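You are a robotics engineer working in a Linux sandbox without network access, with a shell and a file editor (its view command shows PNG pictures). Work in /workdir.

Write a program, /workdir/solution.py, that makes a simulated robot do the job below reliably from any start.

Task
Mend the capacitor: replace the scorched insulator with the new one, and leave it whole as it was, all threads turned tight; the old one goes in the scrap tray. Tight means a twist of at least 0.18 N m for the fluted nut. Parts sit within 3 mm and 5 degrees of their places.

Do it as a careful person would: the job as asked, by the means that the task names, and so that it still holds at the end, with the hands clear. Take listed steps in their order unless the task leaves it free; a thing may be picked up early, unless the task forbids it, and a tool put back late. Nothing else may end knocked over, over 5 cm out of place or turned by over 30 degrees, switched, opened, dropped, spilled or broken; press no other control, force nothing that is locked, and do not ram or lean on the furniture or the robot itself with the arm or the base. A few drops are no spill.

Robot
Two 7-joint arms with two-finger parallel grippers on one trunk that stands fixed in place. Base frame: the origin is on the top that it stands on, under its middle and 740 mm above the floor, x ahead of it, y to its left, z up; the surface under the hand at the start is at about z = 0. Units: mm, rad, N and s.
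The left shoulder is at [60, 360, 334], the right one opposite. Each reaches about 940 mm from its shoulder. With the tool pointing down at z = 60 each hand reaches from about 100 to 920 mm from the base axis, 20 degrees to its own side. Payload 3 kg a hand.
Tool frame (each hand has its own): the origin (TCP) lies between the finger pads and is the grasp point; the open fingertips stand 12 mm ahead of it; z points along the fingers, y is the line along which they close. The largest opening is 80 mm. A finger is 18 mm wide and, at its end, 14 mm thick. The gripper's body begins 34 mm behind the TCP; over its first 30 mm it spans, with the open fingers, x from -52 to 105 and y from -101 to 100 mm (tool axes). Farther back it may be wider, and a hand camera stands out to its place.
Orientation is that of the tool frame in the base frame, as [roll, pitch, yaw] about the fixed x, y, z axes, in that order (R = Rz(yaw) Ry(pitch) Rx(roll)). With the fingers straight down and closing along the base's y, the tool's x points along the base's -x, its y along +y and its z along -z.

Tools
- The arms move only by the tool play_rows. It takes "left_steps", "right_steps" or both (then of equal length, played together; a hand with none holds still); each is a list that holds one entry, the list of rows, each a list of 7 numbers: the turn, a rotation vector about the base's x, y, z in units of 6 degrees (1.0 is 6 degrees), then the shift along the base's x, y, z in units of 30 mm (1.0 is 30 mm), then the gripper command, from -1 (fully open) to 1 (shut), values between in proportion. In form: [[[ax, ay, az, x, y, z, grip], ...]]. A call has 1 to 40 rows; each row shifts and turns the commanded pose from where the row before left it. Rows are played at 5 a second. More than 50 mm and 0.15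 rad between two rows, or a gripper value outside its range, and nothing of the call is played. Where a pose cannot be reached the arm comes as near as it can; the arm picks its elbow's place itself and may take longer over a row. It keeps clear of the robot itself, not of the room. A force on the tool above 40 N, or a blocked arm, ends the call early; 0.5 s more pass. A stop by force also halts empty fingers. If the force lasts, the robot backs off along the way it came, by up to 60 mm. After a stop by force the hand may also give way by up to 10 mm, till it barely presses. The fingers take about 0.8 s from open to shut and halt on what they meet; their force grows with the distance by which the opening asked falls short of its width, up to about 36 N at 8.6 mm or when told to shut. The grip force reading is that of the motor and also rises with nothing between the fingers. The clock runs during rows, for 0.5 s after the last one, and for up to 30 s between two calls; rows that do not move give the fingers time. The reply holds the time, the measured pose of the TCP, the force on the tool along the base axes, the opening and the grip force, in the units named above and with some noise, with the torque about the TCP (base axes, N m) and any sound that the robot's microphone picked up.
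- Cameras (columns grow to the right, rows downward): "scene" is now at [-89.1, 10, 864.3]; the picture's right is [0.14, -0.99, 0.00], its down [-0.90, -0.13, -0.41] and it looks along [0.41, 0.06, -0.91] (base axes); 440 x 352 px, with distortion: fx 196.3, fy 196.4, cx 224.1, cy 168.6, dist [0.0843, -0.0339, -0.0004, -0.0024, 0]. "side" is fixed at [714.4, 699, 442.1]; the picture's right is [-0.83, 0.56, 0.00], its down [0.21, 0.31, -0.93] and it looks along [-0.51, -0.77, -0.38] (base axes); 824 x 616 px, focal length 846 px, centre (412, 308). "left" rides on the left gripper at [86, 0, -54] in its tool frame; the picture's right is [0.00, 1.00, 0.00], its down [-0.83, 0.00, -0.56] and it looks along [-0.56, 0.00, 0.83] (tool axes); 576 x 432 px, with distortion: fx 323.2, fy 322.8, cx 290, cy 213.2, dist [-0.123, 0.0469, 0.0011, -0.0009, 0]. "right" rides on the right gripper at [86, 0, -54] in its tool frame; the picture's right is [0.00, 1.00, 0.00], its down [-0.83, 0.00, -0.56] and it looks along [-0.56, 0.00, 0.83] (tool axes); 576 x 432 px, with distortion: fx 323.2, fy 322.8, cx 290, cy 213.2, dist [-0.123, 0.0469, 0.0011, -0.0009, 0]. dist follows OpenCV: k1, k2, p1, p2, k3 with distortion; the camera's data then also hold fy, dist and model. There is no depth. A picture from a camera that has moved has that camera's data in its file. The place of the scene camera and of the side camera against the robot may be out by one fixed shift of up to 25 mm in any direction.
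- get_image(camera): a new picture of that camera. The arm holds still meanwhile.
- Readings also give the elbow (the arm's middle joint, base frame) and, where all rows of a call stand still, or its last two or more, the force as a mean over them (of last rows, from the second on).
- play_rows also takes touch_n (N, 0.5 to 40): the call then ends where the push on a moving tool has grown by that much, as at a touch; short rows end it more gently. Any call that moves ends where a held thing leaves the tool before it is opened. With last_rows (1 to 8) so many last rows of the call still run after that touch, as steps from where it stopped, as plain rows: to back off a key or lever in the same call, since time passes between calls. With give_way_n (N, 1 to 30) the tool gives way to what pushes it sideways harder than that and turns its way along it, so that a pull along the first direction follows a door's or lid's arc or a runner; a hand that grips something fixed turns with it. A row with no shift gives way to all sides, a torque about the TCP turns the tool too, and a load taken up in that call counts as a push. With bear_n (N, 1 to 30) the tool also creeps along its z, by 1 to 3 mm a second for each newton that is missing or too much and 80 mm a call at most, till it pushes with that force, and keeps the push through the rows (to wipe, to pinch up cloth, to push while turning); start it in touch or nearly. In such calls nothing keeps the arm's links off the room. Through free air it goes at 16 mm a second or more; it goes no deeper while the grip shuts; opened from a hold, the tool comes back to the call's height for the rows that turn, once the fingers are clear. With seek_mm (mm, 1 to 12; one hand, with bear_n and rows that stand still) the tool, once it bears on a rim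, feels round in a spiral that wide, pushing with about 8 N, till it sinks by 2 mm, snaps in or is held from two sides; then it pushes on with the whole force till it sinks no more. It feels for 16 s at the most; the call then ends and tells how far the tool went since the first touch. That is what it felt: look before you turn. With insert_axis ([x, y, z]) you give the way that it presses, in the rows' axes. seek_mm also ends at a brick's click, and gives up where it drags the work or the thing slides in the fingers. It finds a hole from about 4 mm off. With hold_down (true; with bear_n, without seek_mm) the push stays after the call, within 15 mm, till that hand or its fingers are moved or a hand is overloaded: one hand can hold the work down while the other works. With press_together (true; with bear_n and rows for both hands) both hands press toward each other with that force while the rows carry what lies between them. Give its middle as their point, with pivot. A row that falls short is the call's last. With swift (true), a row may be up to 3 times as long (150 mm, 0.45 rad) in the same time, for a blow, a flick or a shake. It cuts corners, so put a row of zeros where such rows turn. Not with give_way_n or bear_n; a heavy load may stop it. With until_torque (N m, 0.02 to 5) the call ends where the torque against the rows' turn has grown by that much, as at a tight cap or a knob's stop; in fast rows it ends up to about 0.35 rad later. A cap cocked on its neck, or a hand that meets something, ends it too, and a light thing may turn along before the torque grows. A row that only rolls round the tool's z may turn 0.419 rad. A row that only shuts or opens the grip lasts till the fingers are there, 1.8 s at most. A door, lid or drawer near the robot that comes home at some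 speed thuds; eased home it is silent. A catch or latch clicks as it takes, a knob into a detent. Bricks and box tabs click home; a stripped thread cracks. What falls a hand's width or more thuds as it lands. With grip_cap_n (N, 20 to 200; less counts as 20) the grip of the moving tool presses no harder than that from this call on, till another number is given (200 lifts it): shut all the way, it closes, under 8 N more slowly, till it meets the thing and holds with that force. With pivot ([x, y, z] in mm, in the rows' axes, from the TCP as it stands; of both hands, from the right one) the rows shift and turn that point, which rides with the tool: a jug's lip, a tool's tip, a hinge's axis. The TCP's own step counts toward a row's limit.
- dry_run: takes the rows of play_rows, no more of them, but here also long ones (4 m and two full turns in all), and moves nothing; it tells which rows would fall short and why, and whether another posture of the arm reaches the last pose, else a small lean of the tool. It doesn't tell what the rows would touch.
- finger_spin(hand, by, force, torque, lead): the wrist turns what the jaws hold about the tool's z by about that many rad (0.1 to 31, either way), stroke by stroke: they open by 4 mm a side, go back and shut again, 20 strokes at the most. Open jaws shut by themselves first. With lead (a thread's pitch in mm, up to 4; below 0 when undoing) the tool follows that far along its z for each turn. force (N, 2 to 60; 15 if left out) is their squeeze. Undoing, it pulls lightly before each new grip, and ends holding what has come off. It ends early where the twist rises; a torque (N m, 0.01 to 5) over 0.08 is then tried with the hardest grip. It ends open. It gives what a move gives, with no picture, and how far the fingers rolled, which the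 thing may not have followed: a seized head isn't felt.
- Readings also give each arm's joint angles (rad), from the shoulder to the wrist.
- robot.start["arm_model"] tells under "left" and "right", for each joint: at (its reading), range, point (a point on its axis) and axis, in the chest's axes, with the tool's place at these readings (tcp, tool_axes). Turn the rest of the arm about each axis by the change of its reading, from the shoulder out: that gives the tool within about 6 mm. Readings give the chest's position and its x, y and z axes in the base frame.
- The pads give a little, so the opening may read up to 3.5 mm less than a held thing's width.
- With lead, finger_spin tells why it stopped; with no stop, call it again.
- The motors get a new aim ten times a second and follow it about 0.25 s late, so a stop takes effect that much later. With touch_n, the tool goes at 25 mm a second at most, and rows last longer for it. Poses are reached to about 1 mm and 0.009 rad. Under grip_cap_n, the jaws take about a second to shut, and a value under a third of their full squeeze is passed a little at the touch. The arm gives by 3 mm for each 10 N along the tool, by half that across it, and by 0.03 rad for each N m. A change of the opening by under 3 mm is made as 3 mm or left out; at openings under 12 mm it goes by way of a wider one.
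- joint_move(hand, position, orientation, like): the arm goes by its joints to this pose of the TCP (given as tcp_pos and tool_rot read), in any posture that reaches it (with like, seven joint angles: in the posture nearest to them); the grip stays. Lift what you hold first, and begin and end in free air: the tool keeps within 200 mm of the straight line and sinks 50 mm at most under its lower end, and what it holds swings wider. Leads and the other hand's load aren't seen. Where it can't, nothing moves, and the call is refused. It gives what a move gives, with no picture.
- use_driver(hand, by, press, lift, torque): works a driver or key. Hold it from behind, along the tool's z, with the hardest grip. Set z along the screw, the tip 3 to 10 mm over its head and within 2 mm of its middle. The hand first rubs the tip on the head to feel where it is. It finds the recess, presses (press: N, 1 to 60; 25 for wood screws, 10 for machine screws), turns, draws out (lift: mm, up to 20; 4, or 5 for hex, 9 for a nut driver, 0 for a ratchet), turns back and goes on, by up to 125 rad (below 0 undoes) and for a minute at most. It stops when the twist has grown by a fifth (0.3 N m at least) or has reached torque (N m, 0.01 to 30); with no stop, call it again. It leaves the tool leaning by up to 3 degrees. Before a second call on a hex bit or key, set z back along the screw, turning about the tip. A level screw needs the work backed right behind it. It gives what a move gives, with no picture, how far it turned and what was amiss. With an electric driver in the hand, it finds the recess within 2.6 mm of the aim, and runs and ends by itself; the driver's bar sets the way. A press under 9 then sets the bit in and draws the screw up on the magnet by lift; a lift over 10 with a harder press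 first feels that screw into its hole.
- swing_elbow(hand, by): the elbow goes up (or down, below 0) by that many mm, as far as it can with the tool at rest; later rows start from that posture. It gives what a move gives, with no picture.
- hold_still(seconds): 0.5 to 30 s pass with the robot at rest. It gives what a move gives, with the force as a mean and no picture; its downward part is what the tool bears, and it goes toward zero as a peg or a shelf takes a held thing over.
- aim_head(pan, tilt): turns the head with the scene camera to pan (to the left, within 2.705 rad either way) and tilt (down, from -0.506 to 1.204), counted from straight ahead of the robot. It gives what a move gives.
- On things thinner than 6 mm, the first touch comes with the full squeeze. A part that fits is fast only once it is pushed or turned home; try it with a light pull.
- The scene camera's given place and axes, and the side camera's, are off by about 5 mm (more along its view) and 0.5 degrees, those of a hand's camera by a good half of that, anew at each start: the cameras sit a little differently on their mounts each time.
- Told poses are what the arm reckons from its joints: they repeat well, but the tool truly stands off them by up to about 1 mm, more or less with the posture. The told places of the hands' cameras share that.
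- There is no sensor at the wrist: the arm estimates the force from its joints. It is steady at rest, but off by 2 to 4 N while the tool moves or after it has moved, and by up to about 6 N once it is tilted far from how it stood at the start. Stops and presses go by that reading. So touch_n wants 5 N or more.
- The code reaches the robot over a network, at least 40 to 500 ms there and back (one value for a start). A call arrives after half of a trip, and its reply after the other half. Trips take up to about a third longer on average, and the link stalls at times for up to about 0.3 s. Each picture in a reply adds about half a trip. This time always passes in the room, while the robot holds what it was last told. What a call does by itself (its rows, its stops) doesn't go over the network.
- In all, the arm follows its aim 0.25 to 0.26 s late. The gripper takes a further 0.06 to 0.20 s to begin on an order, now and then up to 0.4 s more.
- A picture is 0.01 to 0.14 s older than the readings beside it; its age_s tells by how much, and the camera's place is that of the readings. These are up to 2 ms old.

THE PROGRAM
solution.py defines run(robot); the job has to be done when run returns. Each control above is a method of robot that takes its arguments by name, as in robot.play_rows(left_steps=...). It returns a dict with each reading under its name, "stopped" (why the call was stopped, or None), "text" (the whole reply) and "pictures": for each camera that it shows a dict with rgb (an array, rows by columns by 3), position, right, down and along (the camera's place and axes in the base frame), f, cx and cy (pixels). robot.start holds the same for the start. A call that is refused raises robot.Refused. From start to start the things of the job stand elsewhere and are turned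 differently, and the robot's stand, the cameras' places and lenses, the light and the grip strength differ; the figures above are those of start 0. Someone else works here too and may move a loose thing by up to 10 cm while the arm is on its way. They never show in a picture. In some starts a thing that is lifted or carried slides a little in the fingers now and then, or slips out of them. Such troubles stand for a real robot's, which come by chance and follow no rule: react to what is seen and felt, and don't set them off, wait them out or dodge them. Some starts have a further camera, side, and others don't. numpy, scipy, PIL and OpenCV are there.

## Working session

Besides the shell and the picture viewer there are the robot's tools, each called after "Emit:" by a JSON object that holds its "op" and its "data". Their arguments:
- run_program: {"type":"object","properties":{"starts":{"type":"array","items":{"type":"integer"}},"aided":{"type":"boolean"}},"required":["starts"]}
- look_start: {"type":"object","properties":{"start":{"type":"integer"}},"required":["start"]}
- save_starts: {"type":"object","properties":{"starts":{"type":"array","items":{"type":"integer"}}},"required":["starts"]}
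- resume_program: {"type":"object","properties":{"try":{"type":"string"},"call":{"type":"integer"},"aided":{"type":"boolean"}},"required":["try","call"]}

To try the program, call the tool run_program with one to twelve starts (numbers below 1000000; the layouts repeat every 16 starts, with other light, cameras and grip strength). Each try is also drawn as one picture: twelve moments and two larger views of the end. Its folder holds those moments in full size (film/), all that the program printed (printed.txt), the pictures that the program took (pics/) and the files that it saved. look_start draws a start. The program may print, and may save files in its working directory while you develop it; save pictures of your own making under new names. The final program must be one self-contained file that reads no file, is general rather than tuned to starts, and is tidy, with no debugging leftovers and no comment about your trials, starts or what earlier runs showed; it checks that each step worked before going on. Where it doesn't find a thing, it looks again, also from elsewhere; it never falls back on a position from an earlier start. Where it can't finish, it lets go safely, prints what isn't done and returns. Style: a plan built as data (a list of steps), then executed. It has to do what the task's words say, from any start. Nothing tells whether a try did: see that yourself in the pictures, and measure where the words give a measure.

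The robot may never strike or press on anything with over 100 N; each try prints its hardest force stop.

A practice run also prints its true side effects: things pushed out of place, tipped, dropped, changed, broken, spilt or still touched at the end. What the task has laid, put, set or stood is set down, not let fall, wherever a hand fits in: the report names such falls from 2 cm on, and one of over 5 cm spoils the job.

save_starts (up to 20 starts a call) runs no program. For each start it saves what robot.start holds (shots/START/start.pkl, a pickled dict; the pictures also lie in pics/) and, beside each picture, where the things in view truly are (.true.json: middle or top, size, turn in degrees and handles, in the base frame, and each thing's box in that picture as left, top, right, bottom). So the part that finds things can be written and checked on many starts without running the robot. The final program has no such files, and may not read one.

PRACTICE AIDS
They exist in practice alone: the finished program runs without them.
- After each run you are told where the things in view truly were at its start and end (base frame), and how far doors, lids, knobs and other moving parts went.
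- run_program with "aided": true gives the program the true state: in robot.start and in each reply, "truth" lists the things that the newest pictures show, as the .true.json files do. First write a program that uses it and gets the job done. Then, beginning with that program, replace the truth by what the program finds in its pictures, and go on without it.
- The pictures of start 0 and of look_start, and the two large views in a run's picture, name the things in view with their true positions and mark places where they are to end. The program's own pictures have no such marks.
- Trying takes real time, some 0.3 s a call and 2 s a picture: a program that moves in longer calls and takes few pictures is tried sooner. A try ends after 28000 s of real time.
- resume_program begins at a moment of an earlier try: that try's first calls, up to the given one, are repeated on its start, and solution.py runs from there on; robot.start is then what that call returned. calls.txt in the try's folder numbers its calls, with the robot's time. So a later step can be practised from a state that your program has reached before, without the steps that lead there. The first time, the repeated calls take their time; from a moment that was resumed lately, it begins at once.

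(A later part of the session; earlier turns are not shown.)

```bash
cd /workdir; cat src/c_bench.py
```

```text
# ---------------------------------------------------------------- the bench

XS, YS = np.arange(-40.0, 800, 4), np.arange(-560.0, 640, 4)
CELLS = lattice(XS, YS).reshape(len(XS), len(YS), 2)
OUTLOOKS = ((400, 60, -0.6), (480, -40, 0.1), (330, -60, 1.5), (250, 220, 1.9))   # spot on the table, hand's yaw
UNKNOWN_HEIGHT = 30   # how high anything may stand that the program doesn't know of
TOO_AWKWARD = 200.0   # the cost from which a place is a last resort
BEYOND_DOUBT = 0.68   # the support from which no other reading of the pictures needs to be weighed
TINTS_IN_TRAY = ((-1.4, 0.7, 0.7), (-2, 0, 0))   # under which a pale and a dark part stand out in the red tray
STEEP_SLANTS = pose_at(pitch=(-0.28, 0.28, 0, 0), roll=(0, 0, -0.4, 0.4))


def cell_values(values, points):
    i, j = (np.clip(np.rint((points[..., k] - t[0]) / 4).astype(int), 0, len(t) - 1) for k, t in enumerate((XS, YS)))
    return values[i, j]


def seen_from(pose, xy):
    """Points of the table in the frame of the pose."""
    return (xy[..., :2] - pose[:2]) @ frame(pose * TURN)[:2, :2]


def gap_to(thing, xy):
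    """How far these points of the table lie outside the thing's footprint; below 0 inside it."""
    return (np.abs(seen_from(thing.pose, xy)) - np.array([thing.kind.length, thing.kind.width]) / 2).max(-1)


def relief(pose, kind, solids, margin):
    """A map of how high the solids of a thing at this pose stand, each widened by the margin."""
    heights = np.full(CELLS.shape[:2], -np.inf)
    near = np.abs(CELLS - pose[:2]).max(-1) < 0.6 * kind.length + 2 * margin + 30
    local = seen_from(pose, CELLS[near])
    tops = np.max([solid.heights(local, margin) for solid in bodies(solids)], 0)
    heights[near] = pose[2] + tops + local @ frame(pose)[2, :2]
    return heights


def wound_ways(pose, step):
    """The pose, turned about its own z by all whole steps that the wrist could follow."""
    turns = step * np.arange(-math.ceil(8 / step), math.ceil(8 / step) + 1)
    return compose(pose + (wrap(pose[3]) - pose[3]) * TURN, pose_at(yaw=turns))


class Bench:
    """What is where, how to see it, and how to get about among it. The right arm does all the work."""

    def __init__(self, robot):
        self.robot = robot
        self.arm, self.idle_arm = Arm(robot, "right"), Arm(robot, "left")
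        self.arm.pillars = pillars_about(self.idle_arm)
        self.leaflet = Thing("leaflet", LEAFLET)
        self.capacitor = Thing("capacitor", CHASSIS)
        self.tray = Thing("scrap tray", TRAY)
        self.things = {thing.name: thing for thing in (
            self.leaflet, self.capacitor, self.tray,
            Thing("new insulator", NEW_INSULATOR, seat=(0, 48)),
            Thing("scorched insulator", OLD_INSULATOR, seat=(0, 48), mounted=True),
            Thing("terminal plate", TERMINAL_PLATE, seat=(0, 53), mounted=True),
            Thing("clamp bridge", BRIDGE, seat=(0, 59), mounted=True),
            Thing("first nut", NUT, seat=(STUDS[0], 69), mounted=True),
            Thing("second nut", NUT, seat=(STUDS[1], 69), mounted=True))}
        self.bare = None   # a map of the bare table
        self.work_yaw = 0.0   # the hand's yaw for the work at the capacitor
        self.twist = 0.0   # turns the hand a little for each new go, so that it sees things from elsewhere
        self.setbacks = 0   # in this step
        self.dead_ends = []   # places that the hand has failed to get to in this step

    # what is where

    def mounted(self):
        return [thing for thing in self.things.values() if thing.mounted]

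    def standing(self):
        """The things that are known to lie about by themselves."""
        return [thing for thing in self.things.values()
                if thing.pose is not None and not thing.mounted and thing is not self.arm.load]

    def seat_of(self, part, chassis=None):
        return compose(self.capacitor.pose if chassis is None else chassis, pose_at(part.seat[0], 0, part.seat[1]))

    def pose_of(self, thing):
        return self.seat_of(thing) + pose_at(z=thing.lift, pitch=thing.tilt) if thing.mounted else thing.pose

    def shape(self, thing):
        solids = list(thing.kind.solids)
        for part in self.mounted() if thing is self.capacitor else ():
            z = part.seat[1] + part.lift
            solids += [replace(solid, x=solid.x + part.seat[0], bottom=solid.bottom + z, top=solid.top + z)
                       for solid in bodies(part.kind.solids)]
        return solids

    def levels(self, thing, xy, reach):
        """The heights at which the thing could lie within reach of xy."""
        levels = [REST_HEIGHT, 0.0] if thing.kind is NEW_INSULATOR else [0.0]
        rim = [(self.tray, TRAY.height)] if thing.kind is NEW_INSULATOR else []
        for other, level in [(self.tray, TRAY_FLOOR), (self.capacitor, BASE_TOP), *rim]:
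            if thing.seat and thing.pose is not None and other.pose is not None and gap_to(other, xy) < reach:
                levels.append(level)
        return levels

    def resting_pose(self, thing):
        """The thing's pose at the height of what it lies on, if that is known, or of a plate's lower long edge."""
        pose = self.pose_of(thing)
        if thing.seat and thing.kind.grip.play:
            pose = (pose - abs(math.sin(pose[5])) * thing.kind.width / 2 * UP) * [1, 1, 1, 1, 1, 0]
        level = min(self.levels(thing, pose, 0), key=lambda z: abs(z - pose[2]))
        near_enough = 2.5 if thing.fell else 6 + 2 * self.arm.doubt
        return at_height(pose, level) if abs(level - pose[2]) < near_enough else pose

    def heights(self, margin, without=()):
        """A map of how high the things stand, each widened by the margin."""
        heights = np.full(CELLS.shape[:2], -np.inf)
        for thing in self.standing():
            if all(thing.name != other.name for other in without):
                heights = np.maximum(heights, relief(thing.pose, thing.kind, self.shape(thing), margin))
        return heights

    def doubtful(self, points, low=10.0):
        """Which of the points lie low over a spot that is neither bare table nor taken by a known thing."""
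        return cell_values(~self.bare & np.isinf(self.heights(4)), points) & (points[..., 2] < low)

    def floor(self, places, points, margin, without=(), ground=-6.0):
        """For each place the height under which these points of the hand, or the forearm, would meet something."""
        wrists = self.arm.flanges(places) - 90 * np.hypot(places[..., 4], places[..., 5])[..., None] * UP
        points = np.concatenate([spread_out(places, points), spread_out(wrists, FOREARM)], -2)
        heights = np.maximum(self.heights(margin, without), ground)
        return places[..., 2] + (cell_values(heights, points) - points[..., 2]).max(-1)

    def safe_level(self, places):
        """For each place the height at which the hand and its load pass well over everything."""
        return self.floor(places, self.arm.underside(), 15, ground=UNKNOWN_HEIGHT) + 15

    def tried_in_vain(self, places):
        """A cost for each place that is like one that the hand has failed to get to."""
        return TOO_AWKWARD * sum(mismatch(places * (1 - UP), place * (1 - UP)) < 35 for place in self.dead_ends)

    def awkwardness(self, places, points, without=(), rise=100.0):
        """A cost for how near the hand comes to the robot and to things at these places; infinite where it can't go."""
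        clearance = self.arm.clearance(places, rise)
        costs = np.where(clearance > 3, 1.5 * np.maximum(25 - clearance, 0), np.inf) + self.tried_in_vain(places)
        for margin, cost in ((3, np.inf), (8, 60), (16, 20)):
            able = np.flatnonzero(np.isfinite(costs))
            costs[able[self.floor(places[able], points, margin, without) > places[able, 2] + 1.5]] += cost
        return costs

    # getting about

    def route(self, goal, *then):
        """A path over everything to above the goal that the arm can follow, and on to the places then; or None."""
        arm, ways = self.arm, self.arm.ways_to(goal)
        levels, apart = self.safe_level(ways), distance(ways[:, :, None], ways[:, None])
        ways[..., 2] = np.maximum(ways[..., 2], (levels[:, None] - np.maximum(apart - 100, 0)).max(-1))
        end = at_height(goal, max(goal[2], levels[0, -1]))
        ways = np.array([[(arm.goal + way[0]) / 2, *way, end] for way in ways])
        costs = ways[..., 2].mean(1) + 2 * np.arange(len(ways)) + np.maximum(8 - arm.clearance(ways), 0).sum(1)
        for way in ways[[*costs.argsort()[:3], -1]]:
            trial = [way[0], *way[1:-2:2], *way[-2:], *then]
            if arm.rows_in_reach(trial) == len(trial):
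                return way[1:]
        return None

    def rise(self, z):
        """Go straight up to z, feeling the way out from among things."""
        arm = self.arm
        clear = min(z, self.floor(arm.goal, arm.underside(), 3, ground=17) + 3)
        if clear > arm.goal[2] + 1 and arm.feel(clear, force=12) and arm.feel(clear, pace=2, force=12):
            raise Setback("the hand was held back on its way up")
        if z > arm.goal[2] + 1:
            arm.follow(at_height(arm.goal, z), pace=20)

    def come_clear(self):
        self.rise(self.safe_level(self.arm.goal))

    @contextmanager
    def trying(self, place):
        """Note the place as a dead end, if the way there ends in a setback other than a slip."""
        load = self.arm.load
        try:
            yield
        except Setback:
            if self.arm.load is load:
                self.dead_ends.append(place)
            raise

    def travel(self, goal):
        """Go over everything to the goal, or as near above it as things allow."""
        arm, path = self.arm, self.route(goal)
        if path is None:
            raise Setback("the hand has no way past the rest of the robot")
        self.rise(path[0, 2])
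        with self.trying(goal):
            arm.follow(*path)
        if arm.goal[2] > self.floor(arm.goal, arm.underside(), 30, ground=0) + 35:
            arm.straighten()

    def choose(self, places, costs, purpose):
        """The cheapest of the places that the arm can get to."""
        costs = costs + 4 * np.abs(places[:, 3] - self.arm.goal[3])
        for _ in range(6):
            if not np.isfinite(costs).any():
                break
            best = places[costs.argmin()]
            if self.route(best + 30 * UP, best) is not None:
                return best
            costs[mismatch(places, best) < 22] = np.inf
        raise Setback(f"the hand has no way to {purpose}")

    # seeing

    def look_at(self, spot, z, yaw, ahead=25.0, aside=0.0):
        """Take a picture with the spot about that far ahead of the hand and to either side of it."""
        arm = self.arm
        x, y, yaws = lattice(ahead + np.arange(-30, 121, 15), np.arange(-165, 166, 15),
                             yaw + np.arange(-40, 41) * math.pi / 16).T
        places = compose(pose_at(*spot[:2], z, yaws), pose_at(-x, -y))
        costs = (np.abs(x - ahead) + 1.5 * np.abs(np.abs(y) - aside) + 70 * np.abs(wrap(yaws - yaw))
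                 + 0.05 * distance(places, arm.goal) + np.where(arm.clearance(places) > 12, 0, np.inf))
        places, costs = places[costs.argsort()[:4000]], np.sort(costs)[:4000]
        costs += 3 * np.maximum(self.safe_level(places) - z, 0) + self.tried_in_vain(places)
        self.travel(self.choose(places, costs, "look from"))
        return arm.look()

    def hidden_by(self, view, things):
        """The view with these things in the way."""
        return view.screened_by([(inverse(view.hand) @ frame(self.pose_of(thing)), bodies(self.shape(thing)))
                                 for thing in things])

    def seen_past(self, view, thing):
        """The view with all that may hide the thing: fingers, load, leaflet and capacitor."""
        if self.arm.load:
            view = view.screened_by([(frame(self.arm.hold), bodies(self.arm.load.kind.solids))])
        return self.hidden_by(view, [other for other in (self.leaflet, self.capacitor)
                                     if other is not thing and other in self.standing()])

    def believable(self, thing, pose):
        """Whether the thing would lie on something at this pose, and not where something else is."""
        for other in [self.leaflet] if thing.fell else [self.leaflet, self.capacitor]:
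            if other is not thing and other.pose is not None and gap_to(other, pose) < 8 and thing is not self.leaflet:
                return False
        twins = [self.pose_of(other) for other in self.standing() + self.mounted()
                 if other.name != thing.name and thing.seat and other.seat and other.seat[1] == thing.seat[1]]
        borne = np.abs(np.subtract(self.levels(thing, pose, 0), pose[2])).min() < 6 + 2 * self.arm.doubt
        return (borne or thing.fell) and all(np.linalg.norm(pose[:3] - twin[:3]) > 12 for twin in twins)

    def lying_poses(self, thing, views, middle, reach):
        """Poses within reach of middle at which the views suggest the thing, lying level on whatever is there."""
        def allowed(pose):
            return pose[2] in self.levels(thing, pose, 10) and self.believable(thing, pose)

        return [pose for level in self.levels(thing, middle, reach)
                for pose in likely_poses(views, thing.kind, at_height(middle, level), reach, allowed)]

    def candidates(self, thing, views, reach):
        """Fits (support, pose) of the thing in the views: where it was, else round about there."""
        last, kind, solids, spread = thing.pose, thing.kind, self.shape(thing), leeway(thing.kind, self.arm.doubt)
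        starts = []
        if last is not None and not thing.lost:
            support, pose = fit(views, solids, on_table, last, spread)
            if support > BEYOND_DOUBT:
                yield support, pose
            starts = [last + pose_at(*shift) for shift in kind.grain * lattice((-1, 0, 1), (-1, 0, 1))]
        middle = last * LEVEL if last is not None and reach < 300 else pose_at(350, 50, 0, -math.pi / 2)
        yield from best_fits(views, solids, on_table, starts + self.lying_poses(thing, views, middle, reach), spread)

    def recognise(self, thing, views, reach=130.0):
        """Look for the thing in the views, within reach of where it was last. Returns whether it was found."""
        kind, last, views = thing.kind, thing.pose, [self.seen_past(view, thing) for view in views]
        for support, pose in self.candidates(thing, views, reach):
            as_known = last is not None and not thing.lost and distance(pose, last) < 15
            if (support > kind.sure * (0.6 if len(views) == len(OUTLOOKS) else 1.0)
                    and self.believable(thing, pose) and (as_known or has_hue(views, kind, pose))):
                if last is not None and kind.period:
                    pose = compose(pose, kind.period * round((last[3] - pose[3]) / kind.period) * TURN)
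                thing.pose, thing.lost = pose, False
                if thing is self.capacitor and self.arm.doubt < 2:
                    self.pinpoint_studs(views)
                return True
        return False

    def pinpoint_studs(self, views):
        """Refine the capacitor's pose from its chassis alone, as the parts have some play on the studs."""
        views = [self.hidden_by(view, self.mounted()) for view in views]
        support, pose = fit(views, CHASSIS.solids, on_table, self.capacitor.pose, pose_at(1, 1, 0.5, 0.01), (3, 2, 2))
        if support > 0.45:
            self.capacitor.pose = pose

    def survey(self, *things):
        """Look over the whole table, each time from a little elsewhere, for the things and for bare table."""
        outlooks = sorted(OUTLOOKS, key=lambda outlook: outlook[2], reverse=bool(self.arm.goal[3] > 0.8))
        views = [self.look_at((x, y), 400, yaw + self.twist, ahead=110) for x, y, yaw in outlooks]
        missing = [thing.name for thing in things if not self.recognise(thing, views, reach=420)]
        if missing:
            raise Setback("not found: " + ", ".join(missing))
        beside = [spread_out(thing.pose, thing.kind.border[:, :2] + 30 * thing.kind.border[:, 2:4])
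                  for thing in self.standing() if thing is not self.leaflet]
        borne = np.vstack([spread_out(thing.pose, footprint(thing.kind, 40)[:, :2]) for thing in self.standing()]
                          + [self.idle_arm.shoulder[:2] + 60, self.arm.shoulder[:2] - 60])
        amid = ((CELLS > borne.min(0)) & (CELLS < borne.max(0))).all(-1)
        self.bare = amid & bare_table([self.seen_past(view, None) for view in views], XS, YS, np.vstack(beside))

    def hunt(self, thing):
        """Look for a thing that isn't where it was: from higher up, from other sides, then all over."""
        aside, yaw = 120.0 if self.arm.load else 0.0, self.arm.goal[3] + self.twist
        for turn in (0.0, 2.1, -2.1):
            if self.recognise(thing, [self.look_at(thing.pose, 260, yaw + turn, ahead=50, aside=aside)], reach=200):
                return
        thing.lost |= bool(thing.seat)
        self.survey(thing)

    def slanted_fits(self, part, views):
        """Fits of a part that is right side up, but may lie at any height and slant round about where it was last."""
        kind, middle = attitudes(part.kind)[0], part.pose * LEVEL
        slants = pose_at(0, 0, 0, 0, *lattice((-0.15, 0, 0.15), (-0.3, 0, 0.3)).T) if kind.period else np.zeros((1, 6))
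        searches, seeds = [(kind, 0), (kind, 14), (kind, 28)], []
        if gap_to(self.tray, middle) < 100:
            searches += [(replace(kind, tint=tint), TRAY_FLOOR + 2) for tint in TINTS_IN_TRAY]
        if gap_to(self.capacitor, middle) < 100:
            searches += [(kind, 50), (kind, 70), (kind, 90)]
            seeds = [self.seat_of(part) + slant + lift * UP for lift in (0, 6, 12, 18) for slant in slants
                     if not slant[5]]
        for looks, level in searches:
            seeds += likely_poses(views, looks, at_height(middle, level), 170, partial(self.believable, part))
        fits_from = partial(best_fits, views, kind.solids, on_table, spread=leeway(kind, 1.0) + 4 * UP + slants[-1] / 3)
        fits = fits_from(seeds)
        fits += fits_from([pose * LEVEL + slant + z * UP for _, pose in fits[:3] for slant in slants for z in (0, 6)])
        if kind.period and max((support for support, _ in fits), default=1) < BEYOND_DOUBT:
            steep = fits_from([seed + slant for seed in seeds for slant in STEEP_SLANTS])
            fits += fits_from([pose + slant / 2 + z * UP for _, pose in steep[:3] for slant in slants for z in (-4, 4)])
        return fits

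    def find_fallen(self, part, views):
        """Look for a part that has fallen, whichever way up. Returns whether it was found."""
        (upright, *tumbled), views = attitudes(part.kind), [self.seen_past(view, part) for view in views]
        fits = [(*found, upright) for found in self.slanted_fits(part, views)]
        for kind in tumbled:
            starts = self.lying_poses(replace(part, kind=kind), views, part.pose * LEVEL, 170)
            starts += [start + math.pi * TURN for start in starts if kind.period > math.pi]
            fits += [(*found, kind) for found in best_fits(views, kind.solids, on_table, starts, leeway(kind, 1.0))]
        # An upturned nut has all the edges of an upright one, and the rim of its collar besides.
        collars = [found for found in fits if found[2] is UPTURNED_NUT and found[0] > BEYOND_DOUBT]
        fits.sort(key=lambda found: distance(found[1], part.pose) / 1000 - found[0])
        for support, pose, kind in collars + fits:
            heights = spread_out(pose, footprint(kind))[:, 2]
            if (support > kind.sure and heights.min() > -5 and self.believable(part, pose)
                    and has_hue(views, kind, pose)):
                part.kind, part.pose, part.lost = kind, pose if np.ptp(heights) > 4 else pose * LEVEL, False
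                return True
        return False

    def track_down(self, part):
        """Find a part that has fallen: back on the studs, or anywhere else."""
        dropped_at, yaw = part.pose, self.arm.goal[3] + self.twist
        for widely in (False, True):
            if widely:
                self.survey(part)
            views = [self.look_at(part.pose, 220, yaw + turn, ahead=45) for turn in (0.0, 2.1, -2.1)]
            if gap_to(self.capacitor, part.pose) < 100:
                self.recognise(self.capacitor, views)
            if self.find_fallen(part, views):
                return self.note_if_mounted(part)
            part.pose, part.lost = dropped_at, True
        raise Setback(f"the {part.name} has fallen and is not to be seen")

    def note_if_mounted(self, part):
        """Note whether a part that has fallen is on the studs, and how. A nut may even be in its thread."""
        seat, is_nut = self.seat_of(part), part.kind is NUT
        turn = wrap(part.pose[3] - seat[3], math.pi) * (not is_nut)
        lift, pitch = part.pose[2] - seat[2], part.pose[4] * math.cos(part.pose[3] - seat[3])
        if distance(part.pose, seat) < 3.5 and abs(turn) < 0.06 and -4 < lift < STUD_TOP - seat[2] - 2:
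            part.mounted, part.lift, part.tilt = True, max(lift, 0.0), pitch
            part.fell = not is_nut or lift > THREAD_LENGTH - 2

    def miss(self, part):
        """Note that a part is not on its seat after all."""
        part.pose, part.mounted, part.lost, part.fell = self.seat_of(part), False, True, True
        raise Setback(f"the {part.name} is not to be seen on its seat")

    def sight(self, thing, view):
        """Update the thing's pose from the view. Returns whether it was about where it was thought to be."""
        before = thing.pose
        if not self.recognise(thing, [view]):
            self.hunt(thing)
            return False
        return mismatch(at_height(thing.pose, before[2]), before) < 22

    def calibrate(self, thing):
        """Find how the hand's camera truly sits, from pictures of one thing from all sides."""
        arm, views, poses, first_yaw = self.arm, [], [], self.arm.goal[3] + self.twist
        for z, turn in ((260, 0.0), (180, 1.5), (150, 3.0), (180, -1.5), (140, 0.0)):
            view = self.look_at(thing.pose, z, first_yaw + turn, ahead=35)
            if self.sight(thing, view):
                views.append(self.seen_past(view, thing))
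                poses.append(thing.pose)
            elif poses and distance(thing.pose, poses[-1]) > 25:
                views, poses = [], []
        if len(views) < 4:
            raise Setback(f"too few good pictures of the {thing.name} to calibrate the camera")
        equations = [np.hstack([-np.eye(3)[:, :2], view.hand[:3, :3]]) for view in views] + [0.05 * np.eye(5)[2:]]
        sides = [-pose[:3] for pose in poses] + [np.zeros(3)]
        x, y, *shift = np.linalg.lstsq(np.vstack(equations), np.concatenate(sides), rcond=None)[0]
        support, found = fit(views, self.shape(thing),
                             lambda p, view: inverse(view.hand @ frame(p[6:]) @ arm.mount) @ frame(p[:6]),
                             np.append(pose_at(x, y, 0, poses[-1][3]), pose_at(*shift)),
                             np.append(pose_at(3, 3, 0, 0.03), pose_at(3, 3, 3, 0.006, 0.006, 0.006)), (6, 4, 3, 2, 2))
        if support < 0.65:
            raise Setback("the pictures for the camera's calibration do not agree")
        arm.mount, arm.doubt, thing.pose = frame(found[6:]) @ arm.mount, 1.0, found[:6]

    def check_hold(self, view):
        """Measure how the load sits in the fingers. Returns whether the picture shows that clearly."""
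        arm, kind = self.arm, self.arm.load.kind
        spread = pose_at(3, 0.7, 2, 0.02, 0.04, 0.01) if kind.period else pose_at(0.1, 0.7, 3, 0, 0.01)
        support, hold = fit([view], kind.solids, in_hand, arm.hold, spread)
        if support < 0.7:
            xs, zs = ticks(-18, 18, 3) if kind.grip.play else (-3, 0, 3), ticks(-15, 9, 3)
            slides = lattice(xs, zs, (-0.2, -0.1, -0.05, 0, 0.05, 0.1, 0.2) if kind.period else [0])
            starts = [arm.hold + pose_at(x, 0, z, 0, pitch) for x, z, pitch in slides]
            support, hold = max((support, hold), best_fits([view], kind.solids, in_hand, starts, spread)[0],
                                key=lambda found: found[0])
        if support > kind.sure:
            arm.hold = hold
        return support > kind.sure

    def in_place(self, part, view):
        """Whether the view shows the part on its seat."""
        seat = self.seat_of(part)
        view = self.hidden_by(view, [other for other in self.mounted() if other.seat[1] > part.seat[1]])
        support, pose = fit([view], part.kind.solids, on_table, seat, pose_at(1, 1, 0, 0.01))
        return support > 0.4 and mismatch(pose, seat) < 3.2
```

```bash
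cd /workdir; cat dev/t41.py; echo ------; cat dev/t42.py; echo -----; grep -n "^def \|^class " src/a_vision.py
```

```text
"""find_fallen on all recorded falls; prints the bad ones."""
exec(open('/workdir/dev/t23.py').read().split("def one(run)")[0])
KN={id(v):k for k,v in list(globals().items()) if isinstance(v,Kind)}
def one(run):
    o=[]
    try:
      for run,n0,job,part,views,t in cases(run):
        if t is None: continue
        t0=time.time(); ok=job.find_fallen(part,views)
        c=apply(frame(part.pose),[0,0,part.kind.height/2]); e=c-t['centre']
        tilt=math.degrees(np.hypot(*part.pose[4:])); tt=t['tilt'] or 0; tt=min(tt,abs(180-tt),abs(90-tt))
        s=fit([job.seen_past(v,part) for v in views],part.kind.solids,on_table,part.pose,pose_at(.01,.01,.01))[0] if ok else 0
        o.append((ok and np.linalg.norm(e)<3.5 and abs(tilt-tt)<4,time.time()-t0,'%s %3d %-14s e%s tilt %.0f true z%s t%s sup %.2f'%(run[1:3]+'_'+run[9:],n0,KN[id(part.kind)] if ok else 'NONE '+part.name,np.round(e,1),tilt,t['centre'][2],t['tilt'],s)))
    except Exception as e: o.append((False,0,'%s error %r'%(run,e)))
    return o
if __name__=='__main__':
    from multiprocessing import Pool
    runs=sys.argv[1:] or [p.split('/')[-2] for p in sorted(glob.glob('/workdir/runs/029*/calls.pkl')+glob.glob('/workdir/runs/03[2345]*/calls.pkl')+glob.glob('/workdir/runs/04[4-9]*/calls.pkl'))]
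    with Pool(2) as P: R=sum(P.map(one,runs,1),[])
    print('\n'.join(r[2] for r in R if not r[0])); print(sum(r[0] for r in R),'good of',len(R),'mean %.1fs max %.1fs'%(np.mean([r[1] for r in R]),max(r[1] for r in R)))
------
exec(open('/workdir/dev/t23.py').read().split("def one(run)")[0])
for run,want in (('044_start67',(294,397)),('044_start70',(491,))):
    for run,n0,job,part,views,t in cases(run):
        if n0 not in want: continue
        views=[job.seen_past(v,part) for v in views]; kind=part.kind; c=np.array(t['centre'],float)
        print(n0,part.name,t['centre'],t['yaw'],t['tilt'])
        for looks,level in [(kind,0),(kind,14),(kind,28),(replace(kind,tint=np.negative(TRAY.tint)),4)]:
            P=likely_poses(views,looks,at_height(part.pose*LEVEL,level),170,partial(job.believable,part))
            print('  level',level,[np.round(p[:4],1).tolist() for p in P if distance(p,c)<30][:2],len(P))
        R=[]
        for pi,ro in lattice(ticks(-.45,.45,.15),ticks(-.45,.45,.15)):
            p=pose_at(0,0,0,math.radians(t['yaw']),pi,ro); p[:3]=c-apply(frame(p),[0,0,kind.height/2])
            R.append(fit(views,kind.solids,on_table,p,pose_at(3,3,3,.05,.05,.1)))
        s,p=max(R,key=lambda r:r[0]); print('  best from truth',round(s,2),np.round(p,2),'hue',has_hue(views,kind,p))
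        rough=list(islice(search(views,kind,at_height(part.pose*LEVEL,14),170,np.arange(-1.57,1.57,.07) if kind is not TERMINAL_PLATE else np.zeros(1),kind.grain),25))
        print('  rough',[(i,np.round(p[:4],1).tolist(),has_hue(views,kind,p)) for i,p in enumerate(rough) if distance(p,c)<25])
-----
22:def pose_at(x=0.0, y=0.0, z=0.0, yaw=0.0, pitch=0.0, roll=0.0):
27:def at_height(pose, z):
31:def frame(poses):
39:def pose_from(m, near_yaw=0.0):
46:def compose(poses, offsets):
51:def relative(pose, others):
56:def apply(m, points):
60:def spread_out(poses, points):
66:def inverse(m):
70:def distance(a, b):
75:def mismatch(a, b):
80:def lattice(*axes):
84:def ticks(low, high, step):
88:def heading(angle):
92:def wrap(angle, period=2 * math.pi):
96:def hand_frame(reading, side):
100:def camera_frame(picture):
109:def line(a, b, step=3.0):
117:def arc(x, y, z, radius, middle=0.0, half=math.pi):
125:def crossing(start, step, low, high):
133:class Box:
167:class Tub(Box):
175:class Peg:
209:class Wheel(Peg):
224:class Ring:
239:class Easel:
261:def bodies(solids):
265:def fingers(opening):
273:class View:
359:def colour_cast(view, opening):
366:def fit(views, solids, to_camera, start, spread, spans=(6, 3, 2, 2)):
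405:def best_fits(views, solids, to_camera, starts, spread):
412:def on_table(pose, view):
416:def in_hand(pose, view):
420:def level_map(view, values, xs, ys, z):
431:def search(views, kind, centre, reach, yaws, grain):
467:def bare_table(views, xs, ys, sure_places):
491:class Grip:
500:class Kind:
516:def oblong_border(length, width, bottom, top):
522:def round_border(radius, bottom, top):
526:def easel_border(easel):
533:def holes(radius, top):
575:def attitudes(kind):
581:def has_hue(views, kind, pose):
592:def leeway(kind, doubt):
599:def likely_poses(views, kind, middle, reach, allowed):
```

```bash
cd /workdir; sed -n 330,609p src/a_vision.py
```

```text
        pixels, inside = self.project(points)
        along = self.project(apply(to_camera, edges[:, :3] + 0.5 * edges[:, 3:]))[0] - pixels
        along /= np.linalg.norm(along, axis=1, keepdims=True) + 1e-9
        keep = inside & ~self.screened(points)
        return edges[keep, :3], pixels[keep], (along[:, ::-1] * [1, -1])[keep]

    def steepness(self, pixels, normals, offsets):
        """How fast the colour changes across each edge point, at the given offsets along its normal."""
        if not len(pixels):
            return np.zeros((0, len(offsets)))
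        change = 0
        for sideways in (-1.5, 0, 1.5):
            at = (pixels + sideways * normals[:, ::-1] * [1, -1])[:, None] + offsets[:, None] * normals[:, None]
            ahead, behind = (cv2.remap(self.image, (at + d * normals[:, None]).astype(np.float32), None,
                                       cv2.INTER_CUBIC, borderMode=cv2.BORDER_REPLICATE) for d in (0.5, -0.5))
            change = change + (ahead - behind) / 3
        return np.linalg.norm(change, axis=2)

    def nearest_edges(self, pixels, normals, span):
        """For each point the offset of the likeliest edge within span pixels, and a weight for it."""
        offsets = np.arange(-span - 0.5, span + 0.75, 0.5)
        steep = self.steepness(pixels, normals, offsets)
        left, mid, right = steep[:, :-2], steep[:, 1:-1], steep[:, 2:]
        clear = np.clip((mid - 1.5) / 6, 0, 1) * ((mid >= left) & (mid > right))
        best = (clear * np.minimum(mid, 25) ** 0.7 * np.exp(-(offsets[1:-1] / span) ** 2)).argmax(1)
        left, mid, right, clear = (a[np.arange(len(best)), best] for a in (left, mid, right, clear))
        return offsets[1 + best] + 0.25 * (right - left) / np.maximum(2 * mid - left - right, 1e-6) * (clear > 0), clear


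def colour_cast(view, opening):
    """The log colour, against its green, that light and camera give to the grey of the fingers."""
    spots = lattice([-10], [side * (opening / 2 + out) for side in (-1, 1) for out in (8, 11, 14)], (15, 18, 21))
    grey = np.median(view.colours(apply(inverse(view.mount), spots)), 0)
    return grey - grey[1]


def fit(views, solids, to_camera, start, spread, spans=(6, 3, 2, 2)):
    """Fit the edges of the solids to the pictures.

    to_camera(x, view) is their frame for the parameters x, which begin at start and are known to about spread;
    the first two are level shifts. Returns the support, from 0 to 1, and the parameters. The support is the share
    of the visible edges that the pictures bear out, with lengthwise and crosswise edges counting alike.
    """
    steps = np.diag(spread)[np.flatnonzero(spread)]
    moved = np.zeros(len(steps))
    for span in spans:
        x, matches, weights, slack = start + moved @ steps, [], [], []
        for view in views:
            m = to_camera(x, view)
            points, pixels, normals = view.outline(solids, m)
            offsets, clear = view.nearest_edges(pixels, normals, span)
            matches.append((view, points, pixels + offsets[:, None] * normals, normals))
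            weights.append(clear)
            slack.append(np.clip(0.6 * view.focal[0] / apply(m, points)[:, 2], 1.0, 1.8))
        weights = np.concatenate(weights)
        if len(weights) < 12:
            return 0.0, x

        def misses(values):
            return np.concatenate([((view.project(apply(to_camera(values, view), points))[0] - seen) * normals).sum(1)
                                   for view, points, seen, normals in matches])

        miss = misses(x)
        slopes = np.column_stack([(misses(x + 0.01 * step) - miss) * 100 for step in steps])
        change = np.zeros(len(steps))
        for scale in (span / 2, span / 3, span / 4, span / 4):
            weighted = slopes.T * weights / (1 + ((miss + slopes @ change) / scale) ** 2)
            change = -np.linalg.solve(weighted @ slopes + np.eye(len(steps)), weighted @ miss + moved)
        moved += change
    x = start + moved @ steps
    shifts = slopes[:, :2] / (np.linalg.norm(slopes[:, :2], axis=1, keepdims=True) + 1e-9)
    borne = shifts[(np.abs(misses(x)) < np.concatenate(slack)) & (weights > 0.2)]
    return math.sqrt(max(np.linalg.det(borne.T @ borne), 0) / np.linalg.det(shifts.T @ shifts + np.eye(2))), x


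def best_fits(views, solids, to_camera, starts, spread):
    """The fits from the most promising of the starts, the best first."""
    if len(starts) > 5:
        starts = sorted(starts, key=lambda start: -fit(views, solids, to_camera, start, spread, (6,))[0])[:5]
    return sorted((fit(views, solids, to_camera, start, spread) for start in starts), key=lambda found: -found[0])


def on_table(pose, view):
    return view.from_base @ frame(pose)


def in_hand(pose, view):
    return inverse(view.mount) @ frame(pose)


def level_map(view, values, xs, ys, z):
    """A picture's values laid onto the level z; NaN where that place isn't seen."""
    grid = np.stack([*np.meshgrid(xs, ys, indexing="ij"), np.full((len(xs), len(ys)), z)], -1)
    points = apply(view.from_base, grid.reshape(-1, 3))
    pixels, seen = view.project(points)
    seen[seen] = ~view.screened(points[seen])
    laid = cv2.remap(values, pixels.reshape(len(xs), len(ys), 2).astype(np.float32), None, cv2.INTER_LINEAR)
    laid[~seen.reshape(len(xs), len(ys))] = np.nan
    return laid


def search(views, kind, centre, reach, yaws, grain):
    """The poses around centre, the best first, at which an outline stands out in the kind's tint."""
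    cell = grain / 2
    steps = int(reach / grain)
    border = int((np.hypot(*kind.border[:, :2].T).max() + grain) / cell) + 2
    xs, ys = centre[:2, None] + cell * np.arange(-2 * steps - border, 2 * steps + border + 1)
    places = np.stack(np.meshgrid(xs[border:-border:2], ys[border:-border:2], indexing="ij"), -1)
    maps = {z: np.array([level_map(view, view.log @ np.float32(kind.tint), xs, ys, centre[2] + z) for view in views])
            for z in np.unique(kind.border[:, 4:])}
    to_eyes = np.float32([inverse(view.from_base)[:2, 3] - places for view in views])

    def at(z, offset):
        i, j = border + np.round(offset / cell).astype(int)
        return maps[z][:, i:i + 4 * steps + 1:2, j:j + 4 * steps + 1:2]

    scores = []
    for yaw in yaws:
        turn = frame(yaw * TURN)[:2, :2]
        total = seen = 0
        for x, y, nx, ny, facing_z, averted_z in kind.border:
            point, out = turn @ [x, y], turn @ [nx, ny]
            contrast = at(averted_z, point - grain * out) - at(averted_z, point + grain * out)
            if facing_z != averted_z:
                contrast = np.where(to_eyes @ np.float32(out) > point @ out,
                                    at(facing_z, point - grain * out) - at(facing_z, point + grain * out), contrast)
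            total = total + np.nansum(np.clip(contrast, -1, 1), 0)
            seen = seen + np.isfinite(contrast).sum(0)
        scores.append(total / (seen + 0.3 * len(kind.border)))
    scores = np.array(scores)
    best_yaw, scores = scores.argmax(0), scores.max(0)
    while scores.max() > 0.15:
        index = np.unravel_index(scores.argmax(), scores.shape)
        yield pose_at(*places[index], centre[2], yaws[best_yaw[index]])
        scores[distance(places, places[index]) < 4 * grain] = 0


def bare_table(views, xs, ys, sure_places):
    """Where the pictures show bare table: smooth, of the table's hue, and joined to the sure places."""
    bare = np.zeros((len(xs), len(ys)), bool)
    sure = tuple(np.abs(axis[:, None] - sure_places[:, k]).argmin(0) for k, axis in enumerate((xs, ys)))
    for view in views:
        grey = view.log.mean(2)
        rough = np.hypot(cv2.Sobel(grey, cv2.CV_32F, 1, 0), cv2.Sobel(grey, cv2.CV_32F, 0, 1)) / 8
        layers = np.dstack([cv2.dilate(rough, np.ones((3, 3))), cv2.blur(view.log - grey[..., None], (5, 5))])
        laid = level_map(view, layers, xs, ys, 0.0)
        if np.isfinite(laid[sure][:, 0]).sum() < 10:
            continue
        hue = np.nanmedian(laid[sure], 0)[1:]
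        smooth = (laid[..., 0] < 0.03) & (np.linalg.norm(laid[..., 1:] - hue, axis=2) < 0.08)
        smooth = cv2.morphologyEx(smooth.astype(np.uint8), cv2.MORPH_OPEN, np.ones((3, 3)))
        labels = cv2.connectedComponents(smooth, connectivity=4)[1]
        votes = np.bincount(labels[sure], minlength=labels.max() + 1)
        bare |= (labels > 0) & (votes[labels] >= 3)
    return bare


# ---------------------------------------------------------------- the things of the job
# Each has its origin under its middle and x along its length.

@dataclass(frozen=True)
class Grip:
    width: float        # between the shut jaws
    height: float       # of the TCP over the thing's underside
    opening: float      # of the jaws on the way there
    play: float = 0.0   # how far from the middle the jaws may take it; 0 if they take it by a round part
    spare: float = 0.0  # how much deeper they go where it overhangs what it lies on


@dataclass(frozen=True, eq=False)
class Kind:
    length: float
    width: float
    height: float
    solids: tuple
    border: np.ndarray       # outline points: x, y, outward normal, height if that side is seen, height if not
    tint: tuple              # weights of log red, green, blue under which that outline stands out by about 1
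    hue: tuple               # log of red and of blue over green just inside that outline, less the colour cast
    grip: Grip = None
    palest: float = 0.4      # the share of that hue that glare leaves at the least
    sure: float = 0.55       # the support from which a fit is believed
    grain: float = 6.0       # step of the search for it
    period: float = math.pi  # the turn after which it looks the same; 0 if round
    tipping: tuple = (0, 0)  # if it has tumbled: the pitch and roll from which it tips on toward lying right


def oblong_border(length, width, bottom, top):
    sides = [(length * t, s * width / 2, 0, s, bottom, top) for t in np.linspace(-0.44, 0.44, 8) for s in (-1, 1)]
    ends = [(s * length / 2, width * t, s, 0, bottom, top) for t in np.linspace(-0.3, 0.3, 5) for s in (-1, 1)]
    return np.array(sides + ends, float)


def round_border(radius, bottom, top):
    return np.array([(*radius * heading(a), *heading(a), bottom, top) for a in np.arange(16) * math.pi / 8])


def easel_border(easel):
    foot = [(x, easel.foot, 0, -1, 4, 4) for x in np.linspace(-0.45, 0.45, 12) * easel.length]
    sides = [(s * easel.length / 2, easel.foot + z / easel.slope, s, 0, z + 4, z + 4)
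             for z in (20, 50, 80, 120, 160, 200) for s in (-1, 1)]
    return np.array(foot + sides, float)


def holes(radius, top):
    return tuple(Ring(radius, top, x) for x in STUDS)


STUDS = (-50.0, 50.0)
STUD_TOP = 92.0
THREAD_LENGTH = 7.0
PITCH = 1.25
REST_HEIGHT = 22.0
TRAY_FLOOR = 4.0
BASE_TOP = 14.0
EASEL = Easel(420, -96, 1.73, 264)

CHASSIS = Kind(220, 110, STUD_TOP,
               (Box(220, 110, 0, BASE_TOP, bevel=2), Box(140, 40, 42, 48, bevel=0.5),
                *(Ring(3.3, 16.5, x, y) for x in (-95, 95) for y in (-40, 40)),
                *(Peg(4, 48, STUD_TOP, x, bevel=1.2) for x in STUDS)),
               oblong_border(220, 110, 2, 12), (-2.5, 0, 2.5), (-0.33, 0.28))
CAPACITOR_GRIPS = (Grip(28, 72.8, 40, 15), Grip(14, 83.5, 30))   # by the bridge, by the post
NEW_INSULATOR = Kind(176, 54, 5, (Box(176, 54, 0, 5), *holes(5, 5)), oblong_border(176, 54, 5, 5),
                     (1, 1, 1), (0.02, -0.02), Grip(54, 11.7, 78, 60, spare=8))
OLD_INSULATOR = replace(NEW_INSULATOR, tint=(1, 2.5, -2), hue=(0.12, -0.2), palest=0.85)
TERMINAL_PLATE = Kind(140, 40, 38, (Box(140, 40, 0, 6, bevel=0.5), Peg(7, 6, 38, bevel=1), *holes(5, 6)),
                      round_border(7, 8, 37), (1, 1, -2), (0.21, -0.82), Grip(14, 20, 30), grain=4)
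BRIDGE = Kind(132, 28, 10, (Box(132, 28, 0, 10, bevel=0.3), Ring(8, 10), *holes(5, 10)),
              oblong_border(132, 28, 0, 10), (2.5, -1, -2), (0.3, -0.16), Grip(28, 13.8, 40, 45))
NUT = Kind(26, 26, 14, (Peg(12.15, 3, 14, bevel=0.3), Ring(4.2, 14)), round_border(12.2, 3, 14),
           (-0.7, -0.7, -0.7), (0.01, 0.01), Grip(24.5, 14, 38), grain=4, period=0)
TRAY = Kind(240, 110, 35, (Tub(238, 108, 0, 35, bevel=1),), oblong_border(240, 110, 0, 35),
            (1.4, -0.7, -0.7), (1.15, 0.05), sure=0.5)
LEAFLET = Kind(420, 193, 265, (EASEL,), easel_border(EASEL), (1.6, 1, 0.4), (0.04, -0.05),
               grain=9, period=2 * math.pi)

BRIDGE_ON_EDGE = replace(BRIDGE, width=10, height=28, solids=(Box(132, 10, 0, 28, bevel=0.3),),
                         border=oblong_border(132, 10, 0, 28), grip=Grip(10, 30, 30, 45), tipping=(0, 0.5))
UPTURNED_NUT = replace(NUT, solids=(Peg(12.15, 0, 11, bevel=0.3), Ring(8.8, 14), Ring(4.2, 14)),
                       border=round_border(12.2, 0, 11), tipping=(1.25, 0))
NUT_ON_EDGE = replace(NUT, length=14, height=25, solids=(Wheel(12.15, -7, 4, 12.5), Wheel(9, 4, 7, 12.5)),
                      border=oblong_border(12, 24, 7, 19), grip=Grip(24.5, 20, 38, 5), period=2 * math.pi,
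                      tipping=(0.7, 0))


def attitudes(kind):
    """The kinds that stand for one thing: as it should lie, and then as it may lie after a fall."""
    families = (BRIDGE, BRIDGE_ON_EDGE), (NUT, UPTURNED_NUT, NUT_ON_EDGE)
    return next((family for family in families if kind in family), (kind,))


def has_hue(views, kind, pose):
    """Whether enough is to be seen of a thing at this pose, and of its kind's hue, however washed out by glare."""
    rim = np.column_stack([kind.border[:, :2] - 4 * kind.border[:, 2:4], kind.border[:, 5]])
    colours = [view.colours(apply(on_table(pose, view), rim)) for view in views]
    if max(map(len, colours)) < 0.4 * len(rim):
        return False
    hues = np.vstack(colours) @ [[1, 0], [-1, -1], [0, 1]]
    shades = np.outer(np.linspace(kind.palest, 1.3, 20), kind.hue)
    return (distance(hues[:, None], shades).min(1) < 0.1).mean() > 0.4


def leeway(kind, doubt):
    """How far a fit may move a thing of this kind from where it begins."""
    if not kind.period:
        return pose_at(kind.grain, kind.grain, 0.05 * doubt ** 2)
    return pose_at(kind.grain, kind.grain, doubt, 1.6 * kind.grain / kind.length)


def likely_poses(views, kind, middle, reach, allowed):
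    """Allowed level poses, at the height of middle and within reach of it, at which the views suggest such a thing."""
    is_round = np.ptp(np.hypot(*kind.border[:, :2].T)) < 1
    notch = 1.6 * kind.grain / kind.length
    turns = np.arange(-kind.period / 2, kind.period / 2, notch) if kind.period else np.zeros(1)
    coarse, fine = (np.zeros(1), np.zeros(1)) if is_round else (turns, notch * np.linspace(-1, 1, 7))
    rough = islice(filter(allowed, search(views, kind, middle, reach, middle[3] + coarse, kind.grain)), 25)
    poses = (next(search(views, kind, pose, 1.7 * kind.grain, pose[3] + fine, kind.grain / 2.5), pose)
             for pose in rough)
    return [pose + turn * TURN for pose in islice((pose for pose in poses if has_hue(views, kind, pose)), 5)
            for turn in (turns[::2] if is_round else [0])]
```

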